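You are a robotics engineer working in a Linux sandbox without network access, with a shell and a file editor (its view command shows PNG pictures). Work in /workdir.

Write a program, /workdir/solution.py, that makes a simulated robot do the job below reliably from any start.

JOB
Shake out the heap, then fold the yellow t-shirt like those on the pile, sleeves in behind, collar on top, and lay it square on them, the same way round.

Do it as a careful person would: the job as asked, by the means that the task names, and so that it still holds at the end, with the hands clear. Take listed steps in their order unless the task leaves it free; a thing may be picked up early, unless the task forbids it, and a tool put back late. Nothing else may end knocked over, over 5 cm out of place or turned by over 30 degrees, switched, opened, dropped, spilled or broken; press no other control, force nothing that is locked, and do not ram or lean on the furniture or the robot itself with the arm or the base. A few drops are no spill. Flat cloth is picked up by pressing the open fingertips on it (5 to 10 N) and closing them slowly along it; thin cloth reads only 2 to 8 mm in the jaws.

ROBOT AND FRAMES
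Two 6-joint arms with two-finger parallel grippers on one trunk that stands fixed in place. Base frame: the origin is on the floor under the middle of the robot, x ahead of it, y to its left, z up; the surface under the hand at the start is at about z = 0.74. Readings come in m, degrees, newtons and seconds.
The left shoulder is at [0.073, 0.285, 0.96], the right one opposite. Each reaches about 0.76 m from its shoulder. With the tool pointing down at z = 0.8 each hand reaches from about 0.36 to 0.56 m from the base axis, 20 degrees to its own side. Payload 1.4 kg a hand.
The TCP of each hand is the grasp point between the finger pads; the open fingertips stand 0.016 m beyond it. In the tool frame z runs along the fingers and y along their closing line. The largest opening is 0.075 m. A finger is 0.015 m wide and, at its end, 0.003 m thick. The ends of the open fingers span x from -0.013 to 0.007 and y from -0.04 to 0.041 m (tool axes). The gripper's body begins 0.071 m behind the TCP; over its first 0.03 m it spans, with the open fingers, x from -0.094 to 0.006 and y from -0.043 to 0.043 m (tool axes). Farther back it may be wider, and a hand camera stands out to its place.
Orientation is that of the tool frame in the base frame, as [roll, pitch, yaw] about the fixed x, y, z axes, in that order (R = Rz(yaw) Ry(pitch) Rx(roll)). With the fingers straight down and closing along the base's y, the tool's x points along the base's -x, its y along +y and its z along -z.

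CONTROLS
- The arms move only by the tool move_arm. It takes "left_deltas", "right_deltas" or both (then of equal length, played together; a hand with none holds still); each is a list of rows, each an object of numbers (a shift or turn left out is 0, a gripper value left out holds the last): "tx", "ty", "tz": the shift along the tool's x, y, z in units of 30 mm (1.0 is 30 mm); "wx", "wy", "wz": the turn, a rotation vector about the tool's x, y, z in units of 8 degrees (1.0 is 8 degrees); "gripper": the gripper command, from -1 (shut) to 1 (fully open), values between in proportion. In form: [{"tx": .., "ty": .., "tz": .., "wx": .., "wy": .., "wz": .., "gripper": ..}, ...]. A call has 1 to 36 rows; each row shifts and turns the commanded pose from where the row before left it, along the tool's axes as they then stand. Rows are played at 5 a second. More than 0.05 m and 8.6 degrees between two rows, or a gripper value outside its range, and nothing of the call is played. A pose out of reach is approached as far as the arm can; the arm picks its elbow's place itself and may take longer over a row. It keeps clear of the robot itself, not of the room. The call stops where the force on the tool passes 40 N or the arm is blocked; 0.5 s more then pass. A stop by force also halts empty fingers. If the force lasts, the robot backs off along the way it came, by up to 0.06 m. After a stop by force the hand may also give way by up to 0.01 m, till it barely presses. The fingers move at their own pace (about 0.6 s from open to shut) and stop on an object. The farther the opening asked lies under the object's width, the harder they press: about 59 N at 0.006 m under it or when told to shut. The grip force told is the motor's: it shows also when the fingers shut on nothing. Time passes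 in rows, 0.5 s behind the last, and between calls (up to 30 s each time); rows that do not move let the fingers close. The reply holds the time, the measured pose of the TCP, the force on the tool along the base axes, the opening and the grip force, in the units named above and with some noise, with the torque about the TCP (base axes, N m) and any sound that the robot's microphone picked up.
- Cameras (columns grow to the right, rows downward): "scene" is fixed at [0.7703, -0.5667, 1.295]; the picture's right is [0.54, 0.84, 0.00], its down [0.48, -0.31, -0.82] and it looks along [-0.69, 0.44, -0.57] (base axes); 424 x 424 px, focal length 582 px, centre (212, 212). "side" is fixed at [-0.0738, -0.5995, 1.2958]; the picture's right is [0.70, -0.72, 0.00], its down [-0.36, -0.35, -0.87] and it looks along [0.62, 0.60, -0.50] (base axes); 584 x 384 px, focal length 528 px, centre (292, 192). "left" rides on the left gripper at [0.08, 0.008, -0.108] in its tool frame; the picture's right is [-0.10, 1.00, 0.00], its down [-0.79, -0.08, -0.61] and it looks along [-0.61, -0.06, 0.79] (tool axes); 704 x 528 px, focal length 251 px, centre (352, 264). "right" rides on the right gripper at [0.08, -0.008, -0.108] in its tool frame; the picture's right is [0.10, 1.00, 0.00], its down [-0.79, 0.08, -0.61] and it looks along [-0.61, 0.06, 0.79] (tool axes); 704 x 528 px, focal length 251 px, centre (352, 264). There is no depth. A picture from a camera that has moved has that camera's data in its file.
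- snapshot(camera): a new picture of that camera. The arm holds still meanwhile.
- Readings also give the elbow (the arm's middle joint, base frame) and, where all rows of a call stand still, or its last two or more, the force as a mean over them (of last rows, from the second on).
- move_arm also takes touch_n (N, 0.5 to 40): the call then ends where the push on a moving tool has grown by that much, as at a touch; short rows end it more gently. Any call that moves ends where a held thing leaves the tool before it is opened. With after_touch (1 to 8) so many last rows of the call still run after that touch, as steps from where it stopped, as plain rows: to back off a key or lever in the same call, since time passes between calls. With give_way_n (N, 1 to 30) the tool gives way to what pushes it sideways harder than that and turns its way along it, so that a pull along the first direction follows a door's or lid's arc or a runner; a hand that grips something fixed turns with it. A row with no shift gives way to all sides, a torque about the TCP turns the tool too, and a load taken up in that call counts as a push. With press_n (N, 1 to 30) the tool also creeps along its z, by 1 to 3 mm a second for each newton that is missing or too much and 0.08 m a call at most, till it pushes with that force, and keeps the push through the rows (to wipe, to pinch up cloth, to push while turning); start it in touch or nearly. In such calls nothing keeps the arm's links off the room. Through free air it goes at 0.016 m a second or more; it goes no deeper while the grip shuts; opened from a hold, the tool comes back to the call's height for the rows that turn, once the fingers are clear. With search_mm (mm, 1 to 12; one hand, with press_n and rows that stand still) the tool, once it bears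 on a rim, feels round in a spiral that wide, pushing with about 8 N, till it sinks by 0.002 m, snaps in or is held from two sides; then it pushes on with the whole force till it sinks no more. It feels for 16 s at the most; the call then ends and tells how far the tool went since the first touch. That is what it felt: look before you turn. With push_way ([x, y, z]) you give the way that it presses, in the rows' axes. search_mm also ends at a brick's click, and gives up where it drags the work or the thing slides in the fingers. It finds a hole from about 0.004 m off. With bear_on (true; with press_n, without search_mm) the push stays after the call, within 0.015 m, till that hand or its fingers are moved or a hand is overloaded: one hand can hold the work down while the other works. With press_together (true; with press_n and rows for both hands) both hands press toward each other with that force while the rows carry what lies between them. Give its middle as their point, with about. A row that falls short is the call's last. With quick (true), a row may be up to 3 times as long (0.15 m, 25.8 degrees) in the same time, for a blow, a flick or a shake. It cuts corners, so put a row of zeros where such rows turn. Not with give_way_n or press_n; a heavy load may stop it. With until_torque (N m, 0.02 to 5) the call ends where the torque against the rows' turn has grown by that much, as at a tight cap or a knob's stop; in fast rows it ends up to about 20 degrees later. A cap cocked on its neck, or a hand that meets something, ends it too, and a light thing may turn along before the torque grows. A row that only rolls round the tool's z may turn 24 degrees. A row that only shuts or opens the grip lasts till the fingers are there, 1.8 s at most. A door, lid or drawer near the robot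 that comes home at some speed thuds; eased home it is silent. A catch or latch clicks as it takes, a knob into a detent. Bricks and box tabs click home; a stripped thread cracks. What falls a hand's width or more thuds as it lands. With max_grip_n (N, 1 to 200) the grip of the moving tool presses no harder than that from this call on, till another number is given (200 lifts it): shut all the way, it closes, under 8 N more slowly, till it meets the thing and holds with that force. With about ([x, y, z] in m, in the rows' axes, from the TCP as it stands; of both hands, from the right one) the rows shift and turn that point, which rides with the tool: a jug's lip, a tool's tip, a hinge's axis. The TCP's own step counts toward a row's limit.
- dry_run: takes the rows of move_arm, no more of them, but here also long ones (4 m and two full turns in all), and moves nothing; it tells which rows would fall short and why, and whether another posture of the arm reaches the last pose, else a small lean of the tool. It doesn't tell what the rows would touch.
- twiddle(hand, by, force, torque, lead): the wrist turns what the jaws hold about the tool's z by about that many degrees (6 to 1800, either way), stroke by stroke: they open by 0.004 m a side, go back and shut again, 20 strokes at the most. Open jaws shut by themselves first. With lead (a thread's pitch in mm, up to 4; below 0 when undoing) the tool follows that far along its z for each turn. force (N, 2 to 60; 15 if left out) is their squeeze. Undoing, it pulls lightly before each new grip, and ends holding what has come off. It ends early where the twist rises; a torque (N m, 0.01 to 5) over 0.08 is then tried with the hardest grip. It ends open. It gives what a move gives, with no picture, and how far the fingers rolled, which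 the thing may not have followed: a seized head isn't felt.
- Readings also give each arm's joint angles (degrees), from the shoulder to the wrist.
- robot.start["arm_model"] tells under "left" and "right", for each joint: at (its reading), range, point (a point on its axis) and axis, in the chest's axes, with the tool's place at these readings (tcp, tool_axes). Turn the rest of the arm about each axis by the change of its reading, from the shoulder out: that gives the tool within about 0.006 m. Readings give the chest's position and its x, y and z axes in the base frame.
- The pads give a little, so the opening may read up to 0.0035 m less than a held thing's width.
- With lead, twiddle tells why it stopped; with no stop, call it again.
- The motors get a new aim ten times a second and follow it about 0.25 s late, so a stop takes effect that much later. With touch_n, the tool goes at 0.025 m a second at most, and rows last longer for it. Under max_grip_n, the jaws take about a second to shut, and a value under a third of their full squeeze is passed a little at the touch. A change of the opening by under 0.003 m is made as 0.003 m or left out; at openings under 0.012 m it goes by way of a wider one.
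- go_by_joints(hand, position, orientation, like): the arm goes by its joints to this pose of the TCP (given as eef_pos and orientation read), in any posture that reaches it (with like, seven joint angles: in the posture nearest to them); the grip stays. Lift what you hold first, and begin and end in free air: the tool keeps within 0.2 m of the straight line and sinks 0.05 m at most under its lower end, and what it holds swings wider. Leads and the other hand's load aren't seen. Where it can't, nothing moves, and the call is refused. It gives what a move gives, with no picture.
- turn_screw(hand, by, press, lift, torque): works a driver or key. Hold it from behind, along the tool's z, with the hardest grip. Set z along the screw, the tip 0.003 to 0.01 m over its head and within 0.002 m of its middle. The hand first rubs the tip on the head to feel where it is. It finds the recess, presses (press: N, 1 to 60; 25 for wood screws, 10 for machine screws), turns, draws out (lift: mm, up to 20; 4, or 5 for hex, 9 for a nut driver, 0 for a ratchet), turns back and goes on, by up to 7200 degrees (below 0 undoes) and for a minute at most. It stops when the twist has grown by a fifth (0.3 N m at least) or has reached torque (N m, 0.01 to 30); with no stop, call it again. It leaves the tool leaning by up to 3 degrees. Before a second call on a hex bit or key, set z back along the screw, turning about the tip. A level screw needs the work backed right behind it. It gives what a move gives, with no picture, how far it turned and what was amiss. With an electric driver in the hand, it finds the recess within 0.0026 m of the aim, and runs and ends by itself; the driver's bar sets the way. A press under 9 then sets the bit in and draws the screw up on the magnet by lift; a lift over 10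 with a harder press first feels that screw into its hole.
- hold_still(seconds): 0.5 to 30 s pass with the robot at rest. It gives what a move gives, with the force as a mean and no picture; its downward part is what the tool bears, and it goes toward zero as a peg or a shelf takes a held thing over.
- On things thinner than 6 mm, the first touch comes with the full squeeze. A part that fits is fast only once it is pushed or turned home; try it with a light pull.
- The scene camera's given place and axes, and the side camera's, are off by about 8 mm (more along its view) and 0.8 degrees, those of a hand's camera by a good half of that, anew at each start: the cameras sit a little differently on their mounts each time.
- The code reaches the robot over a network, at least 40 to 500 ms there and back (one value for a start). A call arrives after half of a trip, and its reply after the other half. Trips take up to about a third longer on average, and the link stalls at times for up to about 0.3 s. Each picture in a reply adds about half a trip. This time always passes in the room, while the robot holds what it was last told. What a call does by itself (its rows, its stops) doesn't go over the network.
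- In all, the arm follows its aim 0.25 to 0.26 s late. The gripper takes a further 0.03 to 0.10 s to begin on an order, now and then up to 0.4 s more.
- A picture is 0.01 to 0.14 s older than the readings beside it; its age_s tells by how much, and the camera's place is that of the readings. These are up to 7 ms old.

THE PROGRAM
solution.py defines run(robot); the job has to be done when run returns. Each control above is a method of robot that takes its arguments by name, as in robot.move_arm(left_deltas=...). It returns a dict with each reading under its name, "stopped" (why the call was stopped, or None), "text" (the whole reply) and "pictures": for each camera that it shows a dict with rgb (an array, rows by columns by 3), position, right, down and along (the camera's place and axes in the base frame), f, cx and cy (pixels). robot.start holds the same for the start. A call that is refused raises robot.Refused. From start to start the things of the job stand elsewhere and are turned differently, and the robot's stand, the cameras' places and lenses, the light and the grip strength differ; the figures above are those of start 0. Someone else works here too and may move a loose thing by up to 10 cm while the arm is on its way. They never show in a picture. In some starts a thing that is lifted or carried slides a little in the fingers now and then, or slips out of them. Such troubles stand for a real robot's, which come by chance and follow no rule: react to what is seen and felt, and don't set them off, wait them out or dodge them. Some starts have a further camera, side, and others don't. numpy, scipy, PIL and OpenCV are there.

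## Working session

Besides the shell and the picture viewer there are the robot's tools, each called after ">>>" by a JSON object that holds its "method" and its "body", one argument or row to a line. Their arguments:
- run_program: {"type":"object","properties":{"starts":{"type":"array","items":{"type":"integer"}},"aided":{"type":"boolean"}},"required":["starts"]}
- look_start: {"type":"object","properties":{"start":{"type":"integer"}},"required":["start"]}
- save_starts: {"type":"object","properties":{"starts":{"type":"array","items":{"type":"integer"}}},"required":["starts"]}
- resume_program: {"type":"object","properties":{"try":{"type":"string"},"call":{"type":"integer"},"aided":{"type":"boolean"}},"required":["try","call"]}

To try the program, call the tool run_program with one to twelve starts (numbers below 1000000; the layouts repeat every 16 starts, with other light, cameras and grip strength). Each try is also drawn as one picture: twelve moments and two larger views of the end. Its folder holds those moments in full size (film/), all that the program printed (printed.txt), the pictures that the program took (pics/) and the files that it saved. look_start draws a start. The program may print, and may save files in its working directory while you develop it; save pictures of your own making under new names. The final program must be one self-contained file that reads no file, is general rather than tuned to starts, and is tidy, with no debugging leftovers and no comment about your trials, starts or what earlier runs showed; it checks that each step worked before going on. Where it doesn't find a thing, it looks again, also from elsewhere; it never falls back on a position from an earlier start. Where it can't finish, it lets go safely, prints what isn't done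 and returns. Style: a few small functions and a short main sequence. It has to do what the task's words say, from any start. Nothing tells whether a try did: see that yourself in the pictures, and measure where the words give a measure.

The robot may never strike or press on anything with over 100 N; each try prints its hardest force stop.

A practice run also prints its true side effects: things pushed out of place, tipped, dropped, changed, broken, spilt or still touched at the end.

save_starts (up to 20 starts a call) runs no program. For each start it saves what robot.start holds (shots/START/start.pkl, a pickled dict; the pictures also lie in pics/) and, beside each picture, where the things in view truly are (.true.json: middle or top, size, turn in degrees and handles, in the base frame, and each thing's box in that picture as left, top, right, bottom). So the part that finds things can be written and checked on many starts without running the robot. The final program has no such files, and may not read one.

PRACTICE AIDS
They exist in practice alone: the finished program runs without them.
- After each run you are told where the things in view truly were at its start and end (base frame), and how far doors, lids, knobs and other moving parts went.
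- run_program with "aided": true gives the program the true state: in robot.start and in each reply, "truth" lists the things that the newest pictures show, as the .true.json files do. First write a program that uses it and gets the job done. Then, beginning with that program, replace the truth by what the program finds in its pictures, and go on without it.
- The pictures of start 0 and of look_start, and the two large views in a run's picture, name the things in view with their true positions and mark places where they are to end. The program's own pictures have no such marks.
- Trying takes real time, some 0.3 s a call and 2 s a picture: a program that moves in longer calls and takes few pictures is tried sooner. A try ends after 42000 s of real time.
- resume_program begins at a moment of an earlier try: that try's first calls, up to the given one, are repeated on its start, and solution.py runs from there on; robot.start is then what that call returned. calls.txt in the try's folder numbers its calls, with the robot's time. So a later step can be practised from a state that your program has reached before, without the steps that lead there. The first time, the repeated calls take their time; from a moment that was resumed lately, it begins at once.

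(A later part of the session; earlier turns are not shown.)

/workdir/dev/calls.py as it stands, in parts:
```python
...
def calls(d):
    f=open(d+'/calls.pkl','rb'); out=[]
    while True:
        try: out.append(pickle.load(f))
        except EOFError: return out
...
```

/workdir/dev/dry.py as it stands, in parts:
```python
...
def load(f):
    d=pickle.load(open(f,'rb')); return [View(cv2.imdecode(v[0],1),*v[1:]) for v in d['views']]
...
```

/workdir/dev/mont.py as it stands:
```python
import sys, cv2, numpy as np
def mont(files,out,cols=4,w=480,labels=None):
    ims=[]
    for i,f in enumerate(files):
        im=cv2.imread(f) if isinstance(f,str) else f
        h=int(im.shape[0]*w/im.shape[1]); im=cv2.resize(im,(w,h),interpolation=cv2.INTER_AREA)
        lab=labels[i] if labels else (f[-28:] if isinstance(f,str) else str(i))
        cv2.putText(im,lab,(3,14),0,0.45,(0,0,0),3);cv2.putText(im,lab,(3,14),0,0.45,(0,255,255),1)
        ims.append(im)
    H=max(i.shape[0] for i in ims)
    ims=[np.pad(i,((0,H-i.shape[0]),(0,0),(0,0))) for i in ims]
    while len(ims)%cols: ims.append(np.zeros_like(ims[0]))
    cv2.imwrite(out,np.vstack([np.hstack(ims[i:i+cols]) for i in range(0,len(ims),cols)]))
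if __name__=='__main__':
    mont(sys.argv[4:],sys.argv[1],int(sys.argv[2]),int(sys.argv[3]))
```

```bash
cd /workdir && cat src/f_handle.py src/g_job.py dev/dbg.py dev/exp6.py
```

```text
# ---------------------------------------------------------------- handling cloth

PINCH_OPENING = 0.03


def raised(poses, by):
    return {hand: pose + np.array([0, 0, by, 0, 0, 0]) for hand, pose in poses.items()}


def openings(hands, width):
    return {hand + "_opening": width for hand in hands}


def axes_at(poses):
    return {hand: tool_at(hand, joints_for(hand, pose))[1] for hand, pose in poses.items()}


def way_up(rig, scene, poses, heights):
    """Poses straight above these, turned no more than need be."""
    places, axes = {hand: flat(pose) for hand, pose in poses.items()}, axes_at(poses)
    floor, way = max(pose[2] for pose in poses.values()), [poses]
    for height in heights:
        way.append(postures(rig, scene, places, floor + height, axes, way[-1]))
    return way[1:]


def pinch(rig, scene, places, closing=None, turning=1, opening=PINCH_OPENING, height=TABLE):
    """Press the open fingertips on the cloth and close them along it. Returns the ways in which they closed."""
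    wanted = {}
    for hand, place in places.items():
        natural = 1j * unit(place - flat(SHOULDER[hand]))
        way = unit(closing[hand]) if closing else natural
        wanted[hand] = pointing(way * np.sign((way * np.sqrt(turning + 0j) / natural).real))
    poses = raised(postures(rig, scene, places, height - 0.012, wanted), 0.012)
    top, *way_down = way_up(rig, scene, poses, (0.012, 0.04, 0.08, 0.12))[::-1]
    rig.move(*travel(rig, scene, top, opening), *way_down, {**raised(poses, -0.009), "rows": 2})
    given = {hand: rig.true_tool(hand)[0][2] - rig.pose[hand][2] for hand in places}
    LOG(rig, 'pressed', {h: (round(g * 1e3, 1), rig.reading[h + '_wrist_force'][2], poses[h].round(3).tolist()) for h, g in given.items()})
    if min(given.values()) < 0.006:
        rig.move({hand: rig.pose[hand] - [0, 0, max(0.011 - given[hand], 0), 0, 0, 0] for hand in places})
    ways = {hand: unit(flat(axes[:, 1])) for hand, axes in axes_at(poses).items()}
    pressed, middle = dict(rig.pose), np.mean(list(places.values()))

    def closed_to(width):
        step = {**openings(places, width), "rows": 2}
        for hand, place in places.items():
            inward = ways[hand] * ((middle - place) / ways[hand]).real / max(abs(middle - place), 0.01)
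            shift = inward * (opening - width) / 2
            step[hand] = pressed[hand] + [shift.real, shift.imag, 0.1 * width, 0, 0, 0]
        return step

    rig.move(closed_to((opening + 0.013) / 2), closed_to(0.013), {**closed_to(0), "rows": 1}, {"rows": 2})
    LOG(rig, 'shut', [(h, rig.width(h)) for h in places])
    check_hold(rig, places)
    return ways


def check_hold(rig, hands):
    if min(rig.width(hand) for hand in hands) < 0.0008:
        raise Interrupted("the cloth is not in the fingers")


def let_go(rig, scene, hands):
    """Open the fingers and lift them out of the cloth."""
    here = {hand: rig.pose[hand] for hand in hands}
    rig.move({**raised(here, 0.002), **openings(hands, PINCH_OPENING), "rows": 1}, {"rows": 2},
             *way_up(rig, scene, here, (0.015, 0.035, 0.07, 0.105, 0.14)))


def shake(rig, hands):
    top = {hand: rig.pose[hand] for hand in hands}
    rig.move(*[raised(top, -0.11), {}, top, {}] * 2, quick=True)
    check_hold(rig, hands)


class Hold:
    """Both hands holding the cloth. Its way points across the line between them, with the left hand on the left."""

    def __init__(self, rig, scene, ways):
        self.rig, self.scene, self.poses = rig, scene, rig.pose
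        left, right = (flat(rig.pose[hand]) for hand in HANDS)
        self.middle, self.way, self.span = (left + right) / 2, unit(left - right) / 1j, abs(left - right)
        self.height, self.lean = rig.pose["right"][2], 0
        self.twist = {hand: ways[hand] / self.way for hand in HANDS}

    def step(self, middle, way, height, lean=0):
        self.middle, self.way, self.height, self.lean = middle, way, height, lean
        places = {"left": middle + 0.5j * way * self.span, "right": middle - 0.5j * way * self.span}
        wanted = {hand: pointing(way * self.twist[hand], way * lean) for hand in HANDS}
        self.poses = postures(self.rig, self.scene, places, height, wanted, self.poses)
        return self.poses

    def steps(self, middle, way, height, lean=0, speed=0.22):
        """Steps of one row each along a straight line; they keep the span while the hands turn."""
        start, first, low, leaning = self.middle, self.way, self.height, self.lean
        angle = np.angle(way / first, deg=True)
        count = int(max(abs(angle) / 7, np.hypot(abs(middle - start), height - low) / (0.2 * speed))) + 1
        return [self.step(start + part * (middle - start), first * towards(part * angle), low + part * (height - low),
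                          leaning + part * (lean - leaning)) for part in np.arange(1, count + 1) / count]

    def move(self, *steps, quick=False):
        self.rig.move(*steps, quick=quick)
        check_hold(self.rig, HANDS)

    def lift(self, middle, way, height):
        self.move(*self.steps(self.middle, self.way, self.height + 0.085), *self.steps(middle, way, height))

    def stretch(self, most):
        """Part the hands until the cloth between them is taut."""
        while self.span < most:
            self.span += 0.025
            self.move(self.step(self.middle, self.way, self.height))
            pull = flat(np.subtract(self.rig.reading["right_wrist_force"], self.rig.reading["left_wrist_force"])) / 2
            reached = abs(flat(self.rig.true_tool("left")[0] - self.rig.true_tool("right")[0]))
            LOG(self.rig, 'stretch', round(self.span, 3), round(reached, 3), round((pull / self.way).imag, 1))
            if (pull / self.way).imag > 3:
                self.span = reached - 0.003
                self.move(self.step(self.middle, self.way, self.height))
                return

    def lay(self, place, length, drag):
        """Swing the hanging cloth out and draw it down onto the table, so that it trails behind the hands."""
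        self.move(*self.steps(place.at(length + min(drag, 0)), place.way, TABLE + length + 0.04, 0, 0.36),
                  *self.steps(place.at(max(drag, 0)), place.way, TABLE + 0.03 - min(drag, 0), 20, 0.2),
                  *self.steps(place.origin, place.way, TABLE + 0.012, 20, 0.1), quick=True)
        let_go(self.rig, self.scene, HANDS)


def take(rig, scene, left, right, closing=None, turning=1, opening=PINCH_OPENING):
    closing = closing and dict(zip(HANDS, closing))
    return Hold(rig, scene, pinch(rig, scene, {"left": left, "right": right}, closing, turning, opening))


def put_down(rig, scene):
    """After a mishap, lower whatever still hangs from a hand onto the free table, and let go."""
    shut = [hand for hand in HANDS if rig.opening[hand] < 0.01]
    holding = [hand for hand in shut if rig.width(hand) >= 0.0008 and rig.pose[hand][2] > TABLE + 0.1]
    if holding:
        hand, other = holding[-1], "left" if holding[-1] == "right" else "right"
        rig.move({other + "_opening": 0.04, "rows": 1}, {"rows": 2}, raised({other: rig.pose[other]}, 0.05), {other: PARKED[other]})
        rig.move({hand: [0.37, -0.3, TABLE + 0.45, 60, 0, 0]}, {hand: [0.33, -0.2, TABLE + 0.06, 35, 0, 0]})
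        shut = [hand]
    if shut:
        let_go(rig, scene, shut)


# ---------------------------------------------------------------- the steps of the job

def corner(mask, score, inset=0.015):
    """A place just inside the cloth's edge where the score is highest."""
    points = MAP[mask]
    tip = points[score(points).argmax()]
    return tip + inset * unit(points[abs(points - tip) < 0.04].mean() - tip)


def trailing_end(rig, scene, hand, way):
    view = rig.see(hand)
    DUMP(rig, 'tip', [view])
    rgb, seen = table_map(view)
    return corner(largest_patch(yellow(rgb) & seen), lambda points: (points / way).real - 3 * scene.awkward(hand, points))


def spread_place(scene):
    return scene.best_place([0.25j, -0.25j, 0.33 - 0.17j, 0.33 + 0.17j], 10,
                            {"left": [0.22j, 0.31 + 0.12j], "right": -0.22j}, 0.32 + 0.22j)


def spread(hold, place, length, drag):
    hold.stretch(0.6)
    shake(hold.rig, HANDS)
    hold.lay(place, length, drag)


def shake_out(rig, scene):
    """Hang the shirt from a corner, take its lowest point twice over, and spread it between the hands.

    As the right hand begins at the left end, doing this once more turns the other face up.
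    """
    place = spread_place(scene)
    y = place.origin.imag + 0.17
    thin = 1 - cv2.blur(np.float32(scene.shirt), (41, 41))
    rig.move({"left": PARKED["left"]})
    pinch(rig, scene, {"right": corner(scene.shirt, lambda points: read_map(thin, points) + points.imag
                                       - 20 * scene.awkward("right", points))})
    rig.move(raised({"right": rig.pose["right"]}, 0.04), {"right": [0.37, y - 0.15, 1.05, 25, 0, 0], "speed": 0.35},
             {"right": [0.37, y - 0.1, 1.41, 80, 0, 0], "speed": 0.4}, quick=True)
    shake(rig, ["right"])
    rig.move({"right": [0.36, y, TABLE + 0.52, 60, 0, 0]},
             {"right": [0.34, y - 0.33, TABLE + 0.2, 30, 0, 0], "left": [0.27, y + 0.04, 0.985, 5, 0, 30]})
    pinch(rig, scene, {"left": trailing_end(rig, scene, "left", 1j)})
    rig.move({"right_opening": 0.075, "rows": 1}, {"right": [0.25, -0.58, 1.0, 10, 0, 0], **raised({"left": rig.pose["left"]}, 0.15)})
    rig.move({"left": [0.32, -0.2, 1.41, 85, 0, 0], "speed": 0.4}, quick=True)
    shake(rig, ["left"])
    rig.move({"left": [0.32, -0.3, TABLE + 0.53, 75, 0, 0]}, {"left": [0.34, -0.02, TABLE + 0.27, 45, 0, 0]},
             {"right": [0.26, -0.36, 0.985, 5, 0, 0]})
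    ways = pinch(rig, scene, {"right": trailing_end(rig, scene, "right", -1j)})
    hold = Hold(rig, scene, {**ways, "left": unit(flat(rig.true_tool("left")[1][:, 1]))})
    hold.span = 0.38
    hold.move(raised({"right": rig.pose["right"]}, 0.1), hold.step(place.at(0.17), place.way, TABLE + 0.46))
    spread(hold, place, 0.3, -0.03)


def on_cloth(scene, place):
    inner = MAP[cv2.erode(np.uint8(scene.shirt), disc(0.022)) > 0]
    return inner[abs(inner - place).argmin()]


def spread_by_sleeves(rig, scene, top, side):
    """With one sleeve and the collar lying flat, take that sleeve's end and the other shoulder."""
    cuff = np.linspace(SLEEVE_END, CUFF_END, 6) - 0.005 - 0.016j
    cuff = top.at(cuff.real + 1j * side * cuff.imag)
    ends = [cuff[scene.awkward("left" if side * top.way.real > 0 else "right", cuff).argmin()],
            top.at(SHOULDER_END.real - 0.015 - 1j * side * SHOULDER_END.imag)]
    left, right = sorted((on_cloth(scene, end) for end in ends), key=lambda end: -(end / towards(20)).imag)
    place = spread_place(scene)
    hold = take(rig, scene, left, right)
    hold.lift(place.at(0.15), place.way, TABLE + 0.52)
    spread(hold, place, 0.36, -0.04)


def lay_flat(rig, scene, hem):
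    """Take both corners of the hem and lay the shirt out with its collar away from the robot."""
    ends = []
    for side in (1, -1):
        end, outward = hem.at(HEM_END.real + 1j * side * HEM_END.imag), hem.way * unit(1j * side - 1)
        near = scene.shirt & (abs(MAP - end) < 0.06)
        ends.append((corner(near, lambda points: (points / outward).real - 0.3 * abs(points - end), 0.01), outward))
    (left, left_way), (right, right_way) = sorted(ends, key=lambda end: -(end[0] / towards(20)).imag)
    shape = [0.155j, -0.155j, 0.22 - 0.17j, 0.3 - 0.245j, 0.43 - 0.19j, 0.43 + 0.19j, 0.3 + 0.245j, 0.22 + 0.17j]
    place = scene.best_place(shape, 5, {"left": [0.145j, 0.09j], "right": [-0.145j, 0.38 + 0.09j]}, 0.44 + 0.145j)
    hold = take(rig, scene, left, right, (left_way, right_way), opening=0.04)
    hold.span += 0.008
    hold.lift(place.at(0.18), place.way, TABLE + 0.57)
    shake(rig, HANDS)
    hold.lay(place, 0.44, 0.035)


def fold_sides(rig, scene, shirt, straddle):
    """Lift the shirt by its left fold line and drape it right and back left, so that both sides go under."""
    line = 1j * HALF_WIDTH
    hem = scene.edge_from(shirt.at(-0.3 + line), -shirt.way) + 0.012 * shirt.way
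    shoulder = scene.edge_from(shirt.at(-0.12 + line), shirt.way) - 0.012 * shirt.way
    length = abs(shoulder - hem)
    place = scene.best_place([line, -line, 0.42 - line, 0.42 + line], -10,
                             {"left": [line, 0.2 + line], "right": [length + line, 0.2 - line]}, -0.14j)
    hold = take(rig, scene, hem, shoulder, (shirt.way * (1 if straddle else 1j), 1j * shirt.way), place.way / shirt.way)
    hold.span += 0.006

    def over(across, height, lean=0, speed=0.15):
        return hold.steps(place.at(length / 2 + 1j * across), 1j * place.way, TABLE + height, lean, speed)

    hold.lift(place.at(length / 2 + 0.066j), 1j * place.way, TABLE + 0.37)
    rig.wait(1.0)
    DUMP(rig, 'sidehang', fixed=True)
    hold.move(*over(0.06, 0.33, 0, 0.08), *over(-0.11, 0.165))
    DUMP(rig, 'turn', fixed=True)
    hold.move(*over(-0.07, 0.16, 0, 0.1), *over(0.07, 0.03, -20), *over(0.09, 0.012, -20, 0.06))
    DUMP(rig, 'down', fixed=True)
    let_go(rig, scene, HANDS)


def fold_onto_pile(rig, scene, strip, straddle):
    """Lift the strip by its middle and lay it on the pile doubled, the collar's half on top."""
    pile, across, inset = scene.pile, 1j * strip.way, 0.01 if straddle else 0.016
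    left, right = (scene.edge_from(strip.at(-HALF_LENGTH), side * across) - side * inset * across for side in (1, -1))
    hold = take(rig, scene, left, right, (across if straddle else strip.way,) * 2, pile.way / strip.way, 0.036 if straddle else 0.03)
    hold.span += 0.004
    hold.lift(hold.middle, hold.way, PILE_TOP + HALF_LENGTH + 0.04)
    hold.move(*hold.steps(pile.at(0.01), pile.way, PILE_TOP + HALF_LENGTH + 0.03, 0, 0.15))
    rig.wait(1.0)
    DUMP(rig, 'halfhang', fixed=True)
    hold.move(*hold.steps(pile.at(0.01), pile.way, PILE_TOP + HALF_LENGTH + 0.005, 0, 0.06),
              *hold.steps(pile.at(0.025 - HALF_LENGTH), pile.way, PILE_TOP + 0.04, 15, 0.13),
              *hold.steps(pile.at(0.005 - HALF_LENGTH), pile.way, PILE_TOP + 0.018, 15, 0.06))
    DUMP(rig, 'laid', fixed=True)
    let_go(rig, scene, HANDS)


# ================= dev only
import pickle, time, traceback, os
LOGF = open('log.txt', 'w', buffering=1); T0 = time.time(); DUMPN = [0]; TRUTH = [None]; RIG = [None]; CALLF = open('calls.pkl', 'wb')
np.set_printoptions(precision=3, suppress=True, linewidth=170)
def LOG(rig, *a): print(('%6.1f %5.0f ' % (rig.reading['t'], time.time() - T0) + ' '.join(map(str, a))).replace('np.float64', ''), file=LOGF)
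def tshirt(r):
    for t in r.get('truth') or []:
        if t['name'].startswith('yellow'): return t
class Spy:
    def __init__(s, robot): s.r = robot; s.n = 0
    def __getattr__(s, k):
        v = getattr(s.r, k)
        if k in ('start', 'Refused'): return v
        def f(**kw):
            out = v(**kw); s.n += 1; TRUTH[0] = tshirt(out) or TRUTH[0]
            if k != 'snapshot':
                pickle.dump((s.n, k, kw, {a: b for a, b in out.items() if a != 'pictures'}, dict(RIG[0].command), dict(RIG[0].pose)), CALLF); CALLF.flush()
            return out
        return f
def DUMP(rig, tag, views=(), fixed=False):
    DUMPN[0] += 1; name = 'd%02d_%s' % (DUMPN[0], tag); ims = []
    if fixed:
        for c in ('scene', 'side'):
            if c in rig.robot.start['pictures']: s = rig.robot.snapshot(camera=c); cv2.imwrite(name + '_' + c + '.jpg', s['pictures'][c]['rgb'][..., ::-1])
    t = TRUTH[0]
    if views: pickle.dump(dict(views=[(cv2.imencode('.png', v.rgb)[1],) + tuple(v[1:]) for v in views], truth=t, errors=rig.errors, mount=rig.mount, pose=rig.pose), open(name + '.pkl', 'wb'))
    LOG(rig, name, 'call', rig.robot.n, *(('open', t['lies_open'], 'own', t['own_corners'], 'neck', t['neck'], 'top', t['top_z']) if t else ()))

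def layout(rig):
    p = [t for t in rig.robot.start.get('truth') or [] if 'pink' in t['name']]
    return [-69, -118, -109, -102, -106, -94, -97, -79, -96, -65, -58, -99, -108, -85, -105, -103].index(round(p[0]['yaw'])) if p else 0
def main(rig):
    try: k = layout(rig)
    except ValueError: k = 0
    LOG(rig, 'variant', k, 'cal', calibrate(rig))
    scene = Scene(); last = None; trail = []
    while True:
        scene.look(rig); DUMP(rig, 'after_%s' % last, scene.views)
        if last == 'pile' or rig.reading['t'] > 400: break
        edge = outline(scene.shirt); fits = {n: match(edge, globals()[n]) for n in ('STRIP', 'FLAT', 'HEM', 'LEFT_TOP', 'RIGHT_TOP')}
        LOG(rig, {n: (np.round(f.origin, 2).item(), round(np.angle(f.way, deg=True)), round(f.share, 2), scene.shows_front(f)) for n, f in fits.items()}, 'pile', np.round(scene.pile.origin, 3), round(np.angle(scene.pile.way, deg=True)))
        try:
            if trail[-3:] == [last] * 3:
                last = 'shake'; shake_out(rig, scene)
            elif last in ('sides', 'pile!') and fits['STRIP'].share > 0.55 and fits['STRIP'].way.real > 0.6:
                last = 'pile'; fold_onto_pile(rig, scene, fits['STRIP'], k // 2 % 2)
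            elif fits['FLAT'].share > 0.75 and fits['FLAT'].way.real > 0.6:
                last = 'sides'; fold_sides(rig, scene, fits['FLAT'], k % 2)
            elif fits['HEM'].share > (0.85 if last in (None, 'shake', 'shake!') else 0.72):
                last = 'flat'; lay_flat(rig, scene, fits['HEM'])
            elif max(fits['LEFT_TOP'].share, fits['RIGHT_TOP'].share) > 0.77:
                side = 1 if fits['LEFT_TOP'].share > fits['RIGHT_TOP'].share else -1
                last = 'sleeves'; spread_by_sleeves(rig, scene, fits['LEFT_TOP' if side > 0 else 'RIGHT_TOP'], side)
            else:
                last = 'shake'; shake_out(rig, scene)
        except Interrupted as e:
            LOG(rig, 'INTERRUPTED', e); last += '!'
            if trail[-2:] == ['shake!'] * 2: break
            put_down(rig, scene)
        trail.append(last)
    print(k, ' '.join(trail))
def run(robot):
    rig = RIG[0] = Rig(Spy(robot))
    try: main(rig)
    except Exception as e:
        LOG(rig, traceback.format_exc()); print(repr(e)[:150])
```

```bash
cd /workdir && cat dev/show.py dev/dry.sh dev/dry.py dev/brief.sh dev/stops.py; ls runs/009_start5 runs/009_start7 | head -80; cat runs/009_start5/log.txt | cut -c1-220
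```

```text
import sys,glob,pickle,time; sys.path.insert(0,'/workdir/dev')
from mont import mont
exec(''.join(open(f).read() for f in sorted(glob.glob('/workdir/src/[a-d]_*.py'))))
np.set_printoptions(precision=3, suppress=True, linewidth=170)
def load(f):
    d=pickle.load(open(f,'rb')); d['views']=[View(cv2.imdecode(v[0],1),*v[1:]) for v in d['views']]; return d
def mos(f,z=TABLE+.003):
    d=load(f); vs=d['views'][::-1] if '/004_' in f else d['views']; return mosaic([table_map(v,z) for v in vs])
def px(p): c=(p-MAP_CORNER)/CELL; return int(round(c.imag)),int(round(c.real))
def draw(im,pts,col,r=0):
    for p in np.atleast_1d(pts): cv2.circle(im,px(p),r,col,-1 if r<2 else 1)
def cut(im,crop=(40,370,60,520)): return im[crop[0]:crop[1],crop[2]:crop[3]][::-1,::-1].copy()
def top(f,crop=(40,370,60,520),marks=True):
    out=mos(f)[...,::-1].copy(); d=pickle.load(open(f,'rb')); t=d.get('truth')
    if t and marks:
        for p,c in zip(t['own_corners']+[t['neck']],[(255,0,0),(255,200,0),(0,0,255),(255,0,255),(0,160,0)]): draw(out,complex(*p[:2]),c,3)
    return cut(out,crop)
if __name__=='__main__':
    fs=sys.argv[4:]; mont([top(f) if f.endswith('pkl') else f for f in fs],sys.argv[1],int(sys.argv[2]),int(sys.argv[3]),[f.split('/')[-2][9:]+' '+f.split('/')[-1][:-4] for f in fs])
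#!/bin/sh
cd /workdir; export OMP_NUM_THREADS=1 OPENBLAS_NUM_THREADS=1
python3 dev/dry.py 0 1 2 3 4 5 $@ > /tmp/d1.txt 2>&1 & python3 dev/dry.py 6 7 8 10 11 14 $@ > /tmp/d2.txt 2>&1; wait; cut -c1-210 /tmp/d1.txt /tmp/d2.txt
"""Chain the ops on a kinematic stand-in (no cloth) in saved scenes; report strain along all rows."""
import pickle,sys,os,glob,time,numpy as np
from scipy.spatial.transform import Rotation as Rot
os.makedirs('/tmp/dry',exist_ok=True); os.chdir('/tmp/dry')
exec(compile(open('/workdir/solution.py').read(),'solution.py','exec'))
def load(f):
    d=pickle.load(open(f,'rb')); return [View(cv2.imdecode(v[0],1),*v[1:]) for v in d['views']]
class R:
    class Refused(Exception): pass
    def __init__(s,st): s.start=st; s.r=dict(st); s.n=0; s.worst=(0,); s.rows=[]
    def move_arm(s,quick=False,**kw):
        r=dict(s.r); s.n+=1
        for i in range(len(kw['left_deltas'])):
            J={}
            for h in HANDS:
                w=kw[h+'_deltas'][i]; p=np.array(r[h+'_eef_pos']); A=Rot.from_euler('xyz',r[h+'_orientation'],degrees=True).as_matrix()
                t=np.array([w['tx'],w['ty'],w['tz']])*.03; o=np.array([w['wx'],w['wy'],w['wz']])*8; k=3 if quick else 1
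                assert np.linalg.norm(t)<=.05*k and np.linalg.norm(o)<=8.6*k
                p=p+A@t; A=A@Rot.from_rotvec(o,degrees=True).as_matrix(); P=pose_of(h,p+A@TCP_TO_TIP,A); J[h]=joints_for(h,P); s.rows.append((h,P))
                r[h+'_eef_pos']=list(p); r[h+'_orientation']=list(Rot.from_matrix(A).as_euler('xyz',degrees=True)); r[h+'_gripper_width']=max(.003,(w['gripper']+1)*.0375)
            e=strain(scene,J); j=int(e.argmax())
            if e[j]>s.worst[0]: s.worst=(round(float(e[j]),3),('arm%d-%d'%divmod(j,16) if j<256 else 'trunk%d-%d'%divmod(j-256,8) if j<272 else 'room%d-%d'%divmod(j-272,7) if j<286 else 'joint%d'%(j-286)),'call',s.n,s.rows[-2][1].round(2).tolist(),s.rows[-1][1].round(2).tolist())
        span=np.linalg.norm(np.subtract(r['left_eef_pos'],r['right_eef_pos'])); r['right_wrist_force']=[0,10.*(span>.46),0]
        r['text']=''; r['t']+=.2*len(kw['left_deltas'])+.7; s.r=r; return r
    def hold_still(s,seconds): return s.r
    def snapshot(s,camera): return dict(pictures={camera:s.start['pictures'][camera]})
DUMP=lambda *a,**k:None
places=[]; _bp=Scene.best_place
def best_place(*a):
    p=_bp(*a); places.append(p); c=(p.at(np.array(a[1]))-MAP_CORNER)/CELL; cv2.polylines(IM[-1],[np.int32(np.c_[c.imag,c.real])],True,{10:(255,0,0),5:(0,0,255)}.get(a[2],(0,150,0)),2); return p
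Scene.best_place=best_place
def setshirt(fit,side):
    c=(fit.at(np.array(mirrored(side)+COLLAR+side))-MAP_CORNER)/CELL; scene.shirt=cv2.fillPoly(np.zeros(MAP_SHAPE,np.uint8),[np.int32(np.round(np.c_[c.imag,c.real]))],1)>0; return fit
WHOLE=SLEEVE+[HEM_END]; NARROW=[-.027+.09j,-.41+.09j]
IM=[]
def trailing_end(rig,scene,hand,way): return flat(rig.pose['right' if hand=='left' else 'left'])+way*.25
verbose='-v' in sys.argv
for s in [a for a in sys.argv[1:] if a[0]!='-'] or (0,1,2,3,4,5,6,7,8,10,11,14):
    robot=R(pickle.load(open(f'/workdir/shots/{s}/start.pkl','rb'))); rig=Rig(robot); scene=Scene()
    v=load(f'/workdir/runs/004_start{s}/d02_heap.pkl')[::-1]+load(f'/workdir/runs/004_start{s}/d01_pile.pkl'); scene.update(v); scene.update=lambda v:None
    on_cloth=lambda scene,p:p; IM.append(scene.rgb[...,::-1].copy())
    def op(name,f):
        scene.look(rig); w=robot.worst if robot.worst[0]>.008 else ''; robot.worst=(0,); robot.n=0; t=rig.reading['t']; c=time.process_time(); n=len(places)
        try: f(); e=''
        except Interrupted as x: e=repr(x)
        p=places[-1]
        if e or w or robot.worst[0]>(.0125 if 'trunk' in str(robot.worst) else .006) or '-a' in sys.argv: print(s,name,'sim %.0f cpu %.1f'%(rig.reading['t']-t,time.process_time()-c),'' if len(places)==n else 'place %s %d cost %.3f'%(np.round(p.origin,2),np.angle(p.way,deg=1),p.share**.5),robot.worst if robot.worst[0]>.006 else robot.worst[0],e,w and ('LOOK',w)); robot.worst=(0,)
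    op('shake',lambda:shake_out(rig,scene)); P=places[-1]
    if verbose:
        op('sleeveL',lambda:spread_by_sleeves(rig,scene,Fit(P.at(.2-.14j),P.way*towards(-43),1),1))
        op('sleeveR',lambda:spread_by_sleeves(rig,scene,Fit(P.at(.17+.16j),P.way*towards(50),1),-1))
    op('flat',lambda:lay_flat(rig,scene,setshirt(Fit(P.at(.32-.42),-P.way,1),WHOLE))); P=places[-1]
    if verbose: op('flat2',lambda:lay_flat(rig,scene,setshirt(Fit(P.at(.41),P.way,1),WHOLE)))
    for c in (0,1): op('sides%d'%c,lambda:fold_sides(rig,scene,setshirt(Fit(P.at(.415),P.way,1),WHOLE),c))
    P=places[-1]
    for c in (0,1): op('pile%d'%c,lambda:fold_onto_pile(rig,scene,setshirt(Fit(P.at(.4),P.way,1),NARROW),c))

sys.path.insert(0,'/workdir/dev'); from mont import mont
mont([i[40:390,60:560][::-1,::-1].copy() for i in IM],'/workdir/dev/m%d.png'%(1+(sys.argv[1]=='6')),4,400)
#!/bin/sh
for d in /workdir/runs/$1_start*; do echo "== ${d##*start}"; grep -E "INTERR|Interrupted:|shut|strained|after_" $d/log.txt | sed -E 's/^ *([0-9]+)\.[0-9] +[0-9]+ /\1 /; s/ call .*//; s/the commanded pose is now the measured one//; s/the cloth is not in the fingers/EMPTY/; s/INTERRUPTED/!!/; s/out of reach, approached as far as the arm can: //; s/d[0-9]+_after_/>/; s/\(.left., /L/; s/\(.right., /R/; s/shut \[//; s/\)\]//; s/\), / /; s/0\.00([0-9])/\1./g' | cut -c1-130 | tr -s ' ' | awk '{printf "%s | ", $0} END {print ""}'; done
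import pickle,glob,re,sys,numpy as np
exec(''.join(open(f).read() for f in sorted(glob.glob('/workdir/src/[a-e]_*.py'))))
np.set_printoptions(precision=3,suppress=True,linewidth=200)
for f in sorted(glob.glob('/workdir/runs/%s_*/calls.pkl'%sys.argv[1])):
    fh=open(f,'rb')
    try:
        while True:
            c=pickle.load(fh); r=c[3]
            if 'out of reach' in r['text'] or r['stopped']:
                q={};P={}
                for h in HANDS:
                    a=Rotation.from_euler('xyz',r[h+'_orientation'],degrees=True).as_matrix(); P[h]=pose_of(h,r[h+'_eef_pos']+a@TCP_TO_TIP,a); q[h]=joints_for(h,P[h])
                l,rr=(balls(h,q[h]) for h in HANDS); g=np.linalg.norm(l[:,None]-rr,axis=2)-RADII[:,None]-RADII+.014
                h='left' if 'left hand' in (r['stopped'] or r['text']) else 'right'; t=from_trunk(*balls(h,q[h]).T)-RADII; t[:3]=1
                why=re.findall(r'row \d+: ([^;]*); short by ([\d.]+)',r['text'])
                print(f.split('/')[-2][4:],c[0],h,(why[0][0][-16:],why[0][1]) if why else r['stopped'][:60],'arm %.3f'%g.min(),divmod(int(g.argmin()),16),'trunk %.3f'%t.min(),t.argmin(),P[h].round(2),q[h].round(0),'w',r[h+'_gripper_width'])
    except EOFError: pass
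runs/009_start5:
calls.pkl
calls.txt
d01_after_None.pkl
d02_tip.pkl
d03_tip.pkl
d04_after_shake.pkl
d05_after_sleeves.pkl
d06_after_flat.pkl
d07_halfhang.jpg
d08_after_half.pkl
d09_sidehang.jpg
d10_turn.jpg
d11_down.jpg
d12_after_pile.pkl
film
film.png
log.txt
pics
printed.txt
solution.py

runs/009_start7:
calls.pkl
calls.txt
d01_after_None.pkl
d02_tip.pkl
d03_tip.pkl
d04_after_shake.pkl
d05_after_sleeves.pkl
d06_after_flat.pkl
d07_halfhang.jpg
d08_after_half.pkl
d09_sidehang.jpg
d10_turn.jpg
d11_down.jpg
d12_after_pile.pkl
film
film.png
log.txt
pics
printed.txt
solution.py
  19.9    32 variant 0 cal 1501
  32.1    41 d01_after_None call 28 open 0.18 own [[0.268, -0.301, 0.741], [0.318, -0.281, 0.742], [0.428, -0.299, 0.741], [0.272, -0.366, 0.741]] neck [0.342, -0.309, 0.796] top 0.857
  32.1    42 {'HALVED': ((0.22-0.35j), -180, (0.52)), 'FLAT': ((0.22-0.35j), -180, (0.32)), 'HEM': ((0.03-0.08j), 132, (0.44)), 'LEFT_TOP': ((0.23-0.46j), -70, (0.48)), 'RIGHT_TOP': ((0.44-0.24j), -19, (0.48))} pile (0.4
  41.8    58 pressed {'right': ((11.5), 8.8, [0.42, -0.3, 0.74, 0.0, 0.0, -0.0])}
  43.9    93 shut [('right', 0.0051)]
  53.3   239 d02_tip call 35 open 0.28 own [[0.353, -0.09, 0.752], [0.337, -0.312, 0.742], [0.349, -0.434, 0.95], [0.327, -0.185, 0.741]] neck [0.277, -0.312, 0.792] top 0.96
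  56.1   285 pressed {'left': ((11.3), 1.8, [0.34, -0.11, 0.74, 2.21, -0.0, -0.0])}
  58.7   331 shut [('left', 0.0041)]
  71.0   497 d03_tip call 42 open 0.29 own [[0.343, -0.007, 0.995], [0.35, 0.004, 0.784], [0.355, -0.321, 0.751], [0.314, -0.064, 0.741]] neck [0.317, -0.201, 0.742] top 1.023
  73.7   536 pressed {'right': ((10.2), 8.5, [0.35, -0.3, 0.74, 0.0, 0.0, -0.0])}
  75.9   576 shut [('right', 0.0043)]
  80.0   637 stretch 0.405 0.398 0.9
  80.9   647 stretch 0.43 0.424 1.1
  81.9   660 stretch 0.455 0.448 -0.0
  82.8   671 stretch 0.48 0.47 -0.6
  83.8   684 stretch 0.505 0.49 1.7
  84.6   696 stretch 0.53 0.507 1.1
  85.7   712 stretch 0.555 0.521 4.1
 109.4   876 d04_after_shake call 62 open 0.57 own [[0.211, -0.004, 0.743], [0.379, -0.21, 0.757], [0.285, -0.526, 0.749], [0.456, -0.127, 0.749]] neck [0.396, -0.377, 0.742] top 0.768
 109.4   876 {'HALVED': ((0.41-0.39j), -32, (0.67)), 'FLAT': ((0.41-0.38j), -34, (0.53)), 'HEM': ((0.64-0.31j), 9, (0.66)), 'LEFT_TOP': ((0.41-0.38j), -34, (0.96)), 'RIGHT_TOP': ((0.44-0.28j), -11, (0.69))} pile (0.474+0
 115.3   891 pressed {'left': ((12.8), 2.9, [0.44, -0.12, 0.74, 17.07, -0.0, -0.0]), 'right': ((13.1), 11.8, [0.28, -0.46, 0.74, -0.0, 0.0, 0.0])}
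 117.3   939 shut [('left', 0.0024), ('right', 0.0049)]
 121.9  1019 stretch 0.366 0.361 1.6
 122.7  1030 stretch 0.391 0.382 0.1
 123.6  1044 stretch 0.416 0.396 1.1
 124.4  1059 stretch 0.441 0.41 3.9
 149.2  1234 d05_after_sleeves call 79 open 0.61 own [[0.491, -0.111, 0.742], [0.48, -0.402, 0.742], [0.324, -0.5, 0.768], [0.237, -0.081, 0.75]] neck [0.32, -0.315, 0.749] top 0.778
 149.2  1234 {'HALVED': ((0.23-0.42j), -156, (0.6)), 'FLAT': ((0.4-0.44j), -81, (0.51)), 'HEM': ((0.07-0.29j), -176, (0.86)), 'LEFT_TOP': ((0.49-0.38j), -22, (0.73)), 'RIGHT_TOP': ((0.21-0.18j), 129, (0.67))} pile (0.474
 155.8  1244 pressed {'left': ((14.3), 2.4, [0.47, -0.12, 0.74, 21.01, 18.14, 39.25]), 'right': ((10.6), 8.6, [0.49, -0.4, 0.74, -0.0, -0.0, 15.21])}
 157.9  1265 shut [('left', 0.003), ('right', 0.0019)]
 186.3  1400 d06_after_flat call 91 open 0.85 own [[0.211, -0.105, 0.766], [0.171, -0.375, 0.744], [0.515, -0.403, 0.755], [0.485, -0.018, 0.764]] neck [0.562, -0.249, 0.742] top 0.775
 186.3  1400 {'HALVED': ((0.57-0.24j), 2, (0.69)), 'FLAT': ((0.57-0.24j), 1, (0.83)), 'HEM': ((0.58-0.26j), -2, (0.9)), 'LEFT_TOP': ((0.57-0.26j), -2, (0.84)), 'RIGHT_TOP': ((0.56-0.17j), 14, (0.7))} pile (0.474+0.08j) -
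 193.2  1410 pressed {'left': ((11.5), 6.0, [0.35, -0.11, 0.74, 0.69, -0.43, -31.8]), 'right': ((11.0), 8.1, [0.35, -0.38, 0.74, 0.0, -0.0, -66.7])}
 195.8  1445 shut [('left', 0.0016), ('right', 0.0019)]
 197.8  1467 d07_halfhang call 95 open 0.19 own [[0.315, -0.1, 0.785], [0.315, -0.381, 0.814], [0.379, -0.402, 0.841], [0.36, -0.082, 0.848]] neck [0.376, -0.244, 0.773] top 1.006
 215.3  1536 d08_after_half call 103 open 0.5 own [[0.534, -0.135, 0.742], [0.376, -0.357, 0.743], [0.332, -0.396, 0.757], [0.513, -0.093, 0.741]] neck [0.498, -0.287, 0.742] top 0.781
 215.3  1536 {'HALVED': ((0.5-0.29j), -30, (0.79)), 'FLAT': ((0.5-0.28j), -31, (0.54)), 'HEM': ((0.65-0.39j), -34, (0.75)), 'LEFT_TOP': ((0.48-0.32j), -36, (0.72)), 'RIGHT_TOP': ((0.25-0.26j), 173, (0.62))} pile (0.474+0
 223.4  1549 pressed {'left': ((18.8), 4.0, [0.29, -0.27, 0.74, 24.69, -21.62, -38.87]), 'right': ((12.0), 7.5, [0.42, -0.34, 0.74, 0.0, 0.0, 60.59])}
 225.4  1578 shut [('left', 0.0046), ('right', 0.0049)]
 231.9  1637 d09_sidehang call 109 open 0.14 own [[0.408, -0.028, 0.933], [0.415, -0.003, 1.049], [0.371, -0.056, 0.996], [0.389, 0.052, 0.844]] neck [0.45, 0.014, 1.097] top 1.158
 234.8  1664 d10_turn call 111 open 0.2 own [[0.43, 0.103, 0.798], [0.419, 0.179, 0.854], [0.385, 0.122, 0.807], [0.39, 0.116, 0.786]] neck [0.465, 0.212, 0.902] top 0.961
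 238.3  1705 d11_down call 113 open 0.26 own [[0.434, 0.096, 0.784], [0.416, 0.066, 0.798], [0.387, 0.09, 0.785], [0.39, 0.115, 0.783]] neck [0.45, 0.055, 0.783] top 0.839
 255.0  1735 d12_after_pile call 119 open 0.27 own [[0.433, 0.096, 0.783], [0.416, 0.069, 0.796], [0.387, 0.091, 0.785], [0.39, 0.115, 0.783]] neck [0.451, 0.057, 0.783] top 0.839
```

```bash
cd /workdir && python3 dev/show.py dev/m1.png 4 400 runs/009_start5/d0*after_flat.pkl runs/009_start7/d0*after_flat.pkl runs/009_start11/d0*after_flat.pkl runs/009_start1/d0*after_flat.pkl; ls runs/; cat runs/009_start5/calls.txt | sed -n 75,100p | cut -c1-150
```

```text
002_start0
003_start0
003_start1
003_start10
003_start11
003_start2
003_start3
003_start4
003_start5
003_start6
003_start7
003_start8
003_start9
004_start0
004_start1
004_start10
004_start11
004_start14
004_start2
004_start3
004_start4
004_start5
004_start6
004_start7
004_start8
005_start0
005_start1
005_start10
005_start11
005_start14
005_start2
005_start3
005_start4
005_start5
005_start6
005_start7
005_start8
006_start8
007_start8
008_start0
008_start3
008_start5
009_start0
009_start1
009_start10
009_start11
009_start14
009_start2
009_start3
009_start4
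009_start5
009_start6
009_start7
009_start8
010_start0
010_start3
010_start5
011_start0
011_start1
011_start10
011_start11
011_start2
011_start3
011_start4
011_start5
011_start6
011_start7
011_start8
011_start9
75 142.1 s move_arm
76 142.2 s snapshot
77 142.3 s snapshot
78 149.2 s move_arm
79 149.3 s snapshot
80 155.8 s move_arm
81 157.9 s move_arm
82 161.9 s move_arm
83 165.0 s move_arm
84 166.9 s move_arm
85 171.2 s move_arm
86 173.5 s move_arm
87 179.3 s move_arm
88 179.4 s snapshot
89 179.5 s snapshot
90 186.3 s move_arm
91 186.4 s snapshot
92 193.2 s move_arm
93 195.8 s move_arm
94 197.8 s move_arm
95 197.8 s snapshot
96 200.0 s move_arm
97 202.9 s move_arm
98 205.2 s move_arm
99 208.2 s move_arm
100 208.3 s snapshot
```

View /workdir/dev/m1.png

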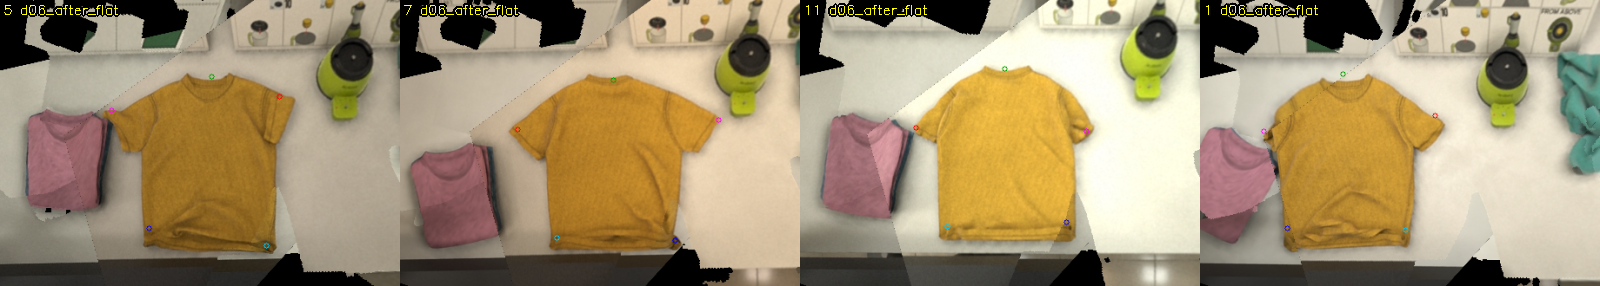

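```bash
cd /workdir && python3 - <<'E'
import pickle,numpy as np
for s in (5,7,11,1):
    d=pickle.load(open(f'runs/009_start{s}/d06_after_flat.pkl','rb')); print(s,d.keys(),len(d['views']),[np.round(v[1],2) for v in d['views']])
    fh=open(f'runs/009_start{s}/calls.pkl','rb'); L=[]
    try:
        while 1: L.append(pickle.load(fh))
    except EOFError: pass
    print([(c[0],c[3]['t']) for c in L if 84<c[0]<97], len(L[0]))
print(d['truth'])
E
grep -h after_flat runs/009_start{5,7,11,1}/log.txt | cut -c1-60; cat dev/hires.py dev/mont.py; cat runs/011_start0/log.txt | tail -22 | cut -c1-200; ls runs/011_start0
```

```text
5 dict_keys(['views', 'truth', 'errors', 'mount', 'pose']) 3 [array([ 0.29, -0.39,  1.27]), array([ 0.32, -0.02,  1.26]), array([0.3 , 0.11, 1.28])]
[(85, 171.2), (86, 173.5), (87, 179.3), (90, 186.3), (92, 193.2), (93, 195.8), (94, 197.8), (96, 200.0)] 6
7 dict_keys(['views', 'truth', 'errors', 'mount', 'pose']) 3 [array([ 0.3 , -0.39,  1.26]), array([ 0.33, -0.01,  1.25]), array([0.29, 0.11, 1.27])]
[(85, 172.7), (86, 174.8), (87, 179.3), (88, 182.6), (89, 184.6), (90, 189.3), (91, 191.7), (92, 197.4), (95, 205.3)] 6
11 dict_keys(['views', 'truth', 'errors', 'mount', 'pose']) 3 [array([ 0.29, -0.39,  1.26]), array([ 0.33, -0.02,  1.25]), array([0.3 , 0.11, 1.27])]
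[(85, 167.6), (86, 169.7), (87, 174.2), (88, 176.5), (89, 182.1), (92, 189.4), (94, 198.3), (95, 199.2), (96, 201.7)] 6
1 dict_keys(['views', 'truth', 'errors', 'mount', 'pose']) 3 [array([ 0.29, -0.38,  1.26]), array([ 0.33, -0.02,  1.25]), array([0.3 , 0.11, 1.27])]
[(85, 173.8), (86, 175.7), (87, 180.7), (88, 183.0), (89, 189.4), (92, 196.8), (94, 205.8), (95, 206.6), (96, 214.0)] 6
{'name': 'yellow t-shirt', 'centre': [0.378, -0.097, 0.747], 'corners': [[0.188, 0.048, 0.747], [0.184, -0.237, 0.749], [0.475, -0.314, 0.744], [0.539, 0.022, 0.745]], 'top_z': 0.78, 'own_corners': [[0.211, 0.038, 0.756], [0.209, -0.234, 0.756], [0.471, -0.302, 0.742], [0.436, 0.092, 0.741]], 'lies_open': 0.81, 'neck': [0.568, -0.09, 0.742]}
 186.3  1400 d06_after_flat call 91 open 0.85 own [[0.211, -
 205.3  1507 d06_after_flat call 96 open 0.88 own [[0.184, -
 189.4  1406 d06_after_flat call 93 open 0.83 own [[0.226, -
 196.8  1435 d06_after_flat call 93 open 0.81 own [[0.211, 0
import sys; sys.path.insert(0,'/workdir/dev')
from show import *
def hires(v,x0,x1,y0,y1,res=0.0008,z=0.743,grid=True):
    X,Y=np.meshgrid(np.arange(x1,x0,-res),np.arange(y1,y0,-res),indexing='ij'); P=(np.dstack([X,Y,0*X+z])-v.place)@v.axes
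    im=cv2.remap(v.rgb,np.float32(v.f*P[...,:2]/P[...,2:]+v.centre),None,cv2.INTER_CUBIC)[...,::-1].copy()
    if grid:
        for x in np.arange(0,0.8,0.05):
            for y in np.arange(-0.8,0.4,0.05): cv2.circle(im,(int((y1-y)/res),int((x1-x)/res)),1,(255,0,0),-1)
    return im
if __name__=='__main__':
    ims=[hires(load(f'runs/004_start{s}/d08_diag.pkl')['views'][1],0.15,0.56,y-0.56,y) for s,y in((0,-0.08),(7,-0.06),(5,-0.1),(3,-0.1))]
    cv2.imwrite('dev/m1.png',np.vstack([np.hstack([i[:512,:700] for i in ims[:2]]),np.hstack([i[:512,:700] for i in ims[2:]])]))
import sys, cv2, numpy as np
def mont(files,out,cols=4,w=480,labels=None):
    ims=[]
    for i,f in enumerate(files):
        im=cv2.imread(f) if isinstance(f,str) else f
        h=int(im.shape[0]*w/im.shape[1]); im=cv2.resize(im,(w,h),interpolation=cv2.INTER_AREA)
        lab=labels[i] if labels else (f[-28:] if isinstance(f,str) else str(i))
        cv2.putText(im,lab,(3,14),0,0.45,(0,0,0),3);cv2.putText(im,lab,(3,14),0,0.45,(0,255,255),1)
        ims.append(im)
    H=max(i.shape[0] for i in ims)
    ims=[np.pad(i,((0,H-i.shape[0]),(0,0),(0,0))) for i in ims]
    while len(ims)%cols: ims.append(np.zeros_like(ims[0]))
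    cv2.imwrite(out,np.vstack([np.hstack(ims[i:i+cols]) for i in range(0,len(ims),cols)]))
if __name__=='__main__':
    mont(sys.argv[4:],sys.argv[1],int(sys.argv[2]),int(sys.argv[3]))
 358.1  3435 d15_after_flat! call 147 open 0.46 own [[0.255, -0.094, 0.759], [0.204, -0.219, 0.741], [0.544, -0.235, 0.741], [0.522, -0.246, 0.761]] neck [0.582, -0.264, 0.742] top 0.778
 358.1  3435 {'STRIP': ((0.2-0.18j), 171, (0.7), np.False_), 'FLAT': ((0.62-0.17j), -8, (0.43), np.False_), 'HEM': ((0.42+0.12j), 81, (0.75), np.False_), 'LEFT_TOP': ((0.34-0.31j), -114, (0.64), np.Fa
 365.6  3440 INTERRUPTED left hand out of reach, approached as far as the arm can: row 27 (row 27: the arm would meet the robot's body; short by 0.02 m and 4.0 degrees)
 379.0  3452 d16_after_flat! call 153 open 0.46 own [[0.255, -0.094, 0.759], [0.204, -0.219, 0.741], [0.544, -0.235, 0.741], [0.522, -0.246, 0.761]] neck [0.582, -0.264, 0.742] top 0.778
 379.0  3453 {'STRIP': ((0.2-0.18j), 171, (0.7), np.False_), 'FLAT': ((0.62-0.18j), -8, (0.44), np.False_), 'HEM': ((0.42+0.12j), 81, (0.75), np.False_), 'LEFT_TOP': ((0.34-0.31j), -114, (0.64), np.Fa
 390.4  3473 pressed {'right': ((8.6), 9.2, [0.259, -0.093, 0.74, 0.0, 0.0, 0.0])}
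 392.6  3513 shut [('right', 0.0046)]
 402.5  3642 d17_tip call 160 open 0.29 own [[0.333, -0.457, 0.956], [0.29, -0.395, 0.742], [0.29, -0.17, 0.743], [0.351, -0.274, 0.745]] neck [0.392, -0.196, 0.754] top 0.958
 405.5  3698 pressed {'left': ((14.9), 4.2, [0.312, -0.183, 0.74, 12.162, 0.0, 0.0])}
 408.5  3760 shut [('left', 0.0024)]
 420.5  3955 d18_tip call 167 open 0.25 own [[0.28, -0.317, 0.75], [0.266, -0.072, 0.742], [0.324, -0.008, 0.993], [0.29, -0.19, 0.752]] neck [0.411, -0.035, 0.801] top 1.019
 423.0  3992 pressed {'right': ((6.6), 10.8, [0.285, -0.297, 0.74, 0.0, 0.0, 0.0])}
 425.3  4036 shut [('right', 0.0027)]
 429.6  4105 stretch 0.405 0.4 -0.4
 430.6  4117 stretch 0.43 0.423 -0.2
 431.4  4130 stretch 0.455 0.448 0.6
 432.4  4143 stretch 0.48 0.471 1.2
 433.6  4158 stretch 0.505 0.491 0.3
 434.6  4172 stretch 0.53 0.509 1.9
 435.5  4186 stretch 0.555 0.524 1.5
 436.5  4202 stretch 0.58 0.536 5.7
 460.6  4378 d19_after_shake call 187 open 0.53 own [[0.352, -0.53, 0.742], [0.378, -0.272, 0.742], [0.173, -0.049, 0.727], [0.511, -0.338, 0.743]] neck [0.373, -0.121, 0.743] top 0.772
calls.pkl
calls.txt
d01_after_None.pkl
d02_tip.pkl
d03_tip.pkl
d04_after_shake.pkl
d05_tip.pkl
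d06_tip.pkl
d07_after_shake.pkl
d08_after_sleeves.pkl
d09_after_flat.pkl
d10_sidehang_scene.jpg
d10_sidehang_side.jpg
d11_turn_scene.jpg
d11_turn_side.jpg
d12_down_scene.jpg
d12_down_side.jpg
d13_after_sides.pkl
d14_after_flat!.pkl
d15_after_flat!.pkl
d16_after_flat!.pkl
d17_tip.pkl
d18_tip.pkl
d19_after_shake.pkl
film
film.png
log.txt
pics
printed.txt
solution.py
```

```bash
cd /workdir && R=runs/011_start0; python3 dev/show.py dev/m1.png 4 450 $R/d09_after_flat.pkl $R/d10_sidehang_scene.jpg $R/d11_turn_scene.jpg $R/d12_down_scene.jpg $R/d13_after_sides.pkl $R/d10_sidehang_side.jpg $R/d11_turn_side.jpg $R/d12_down_side.jpg
```

```text
(no output)
```

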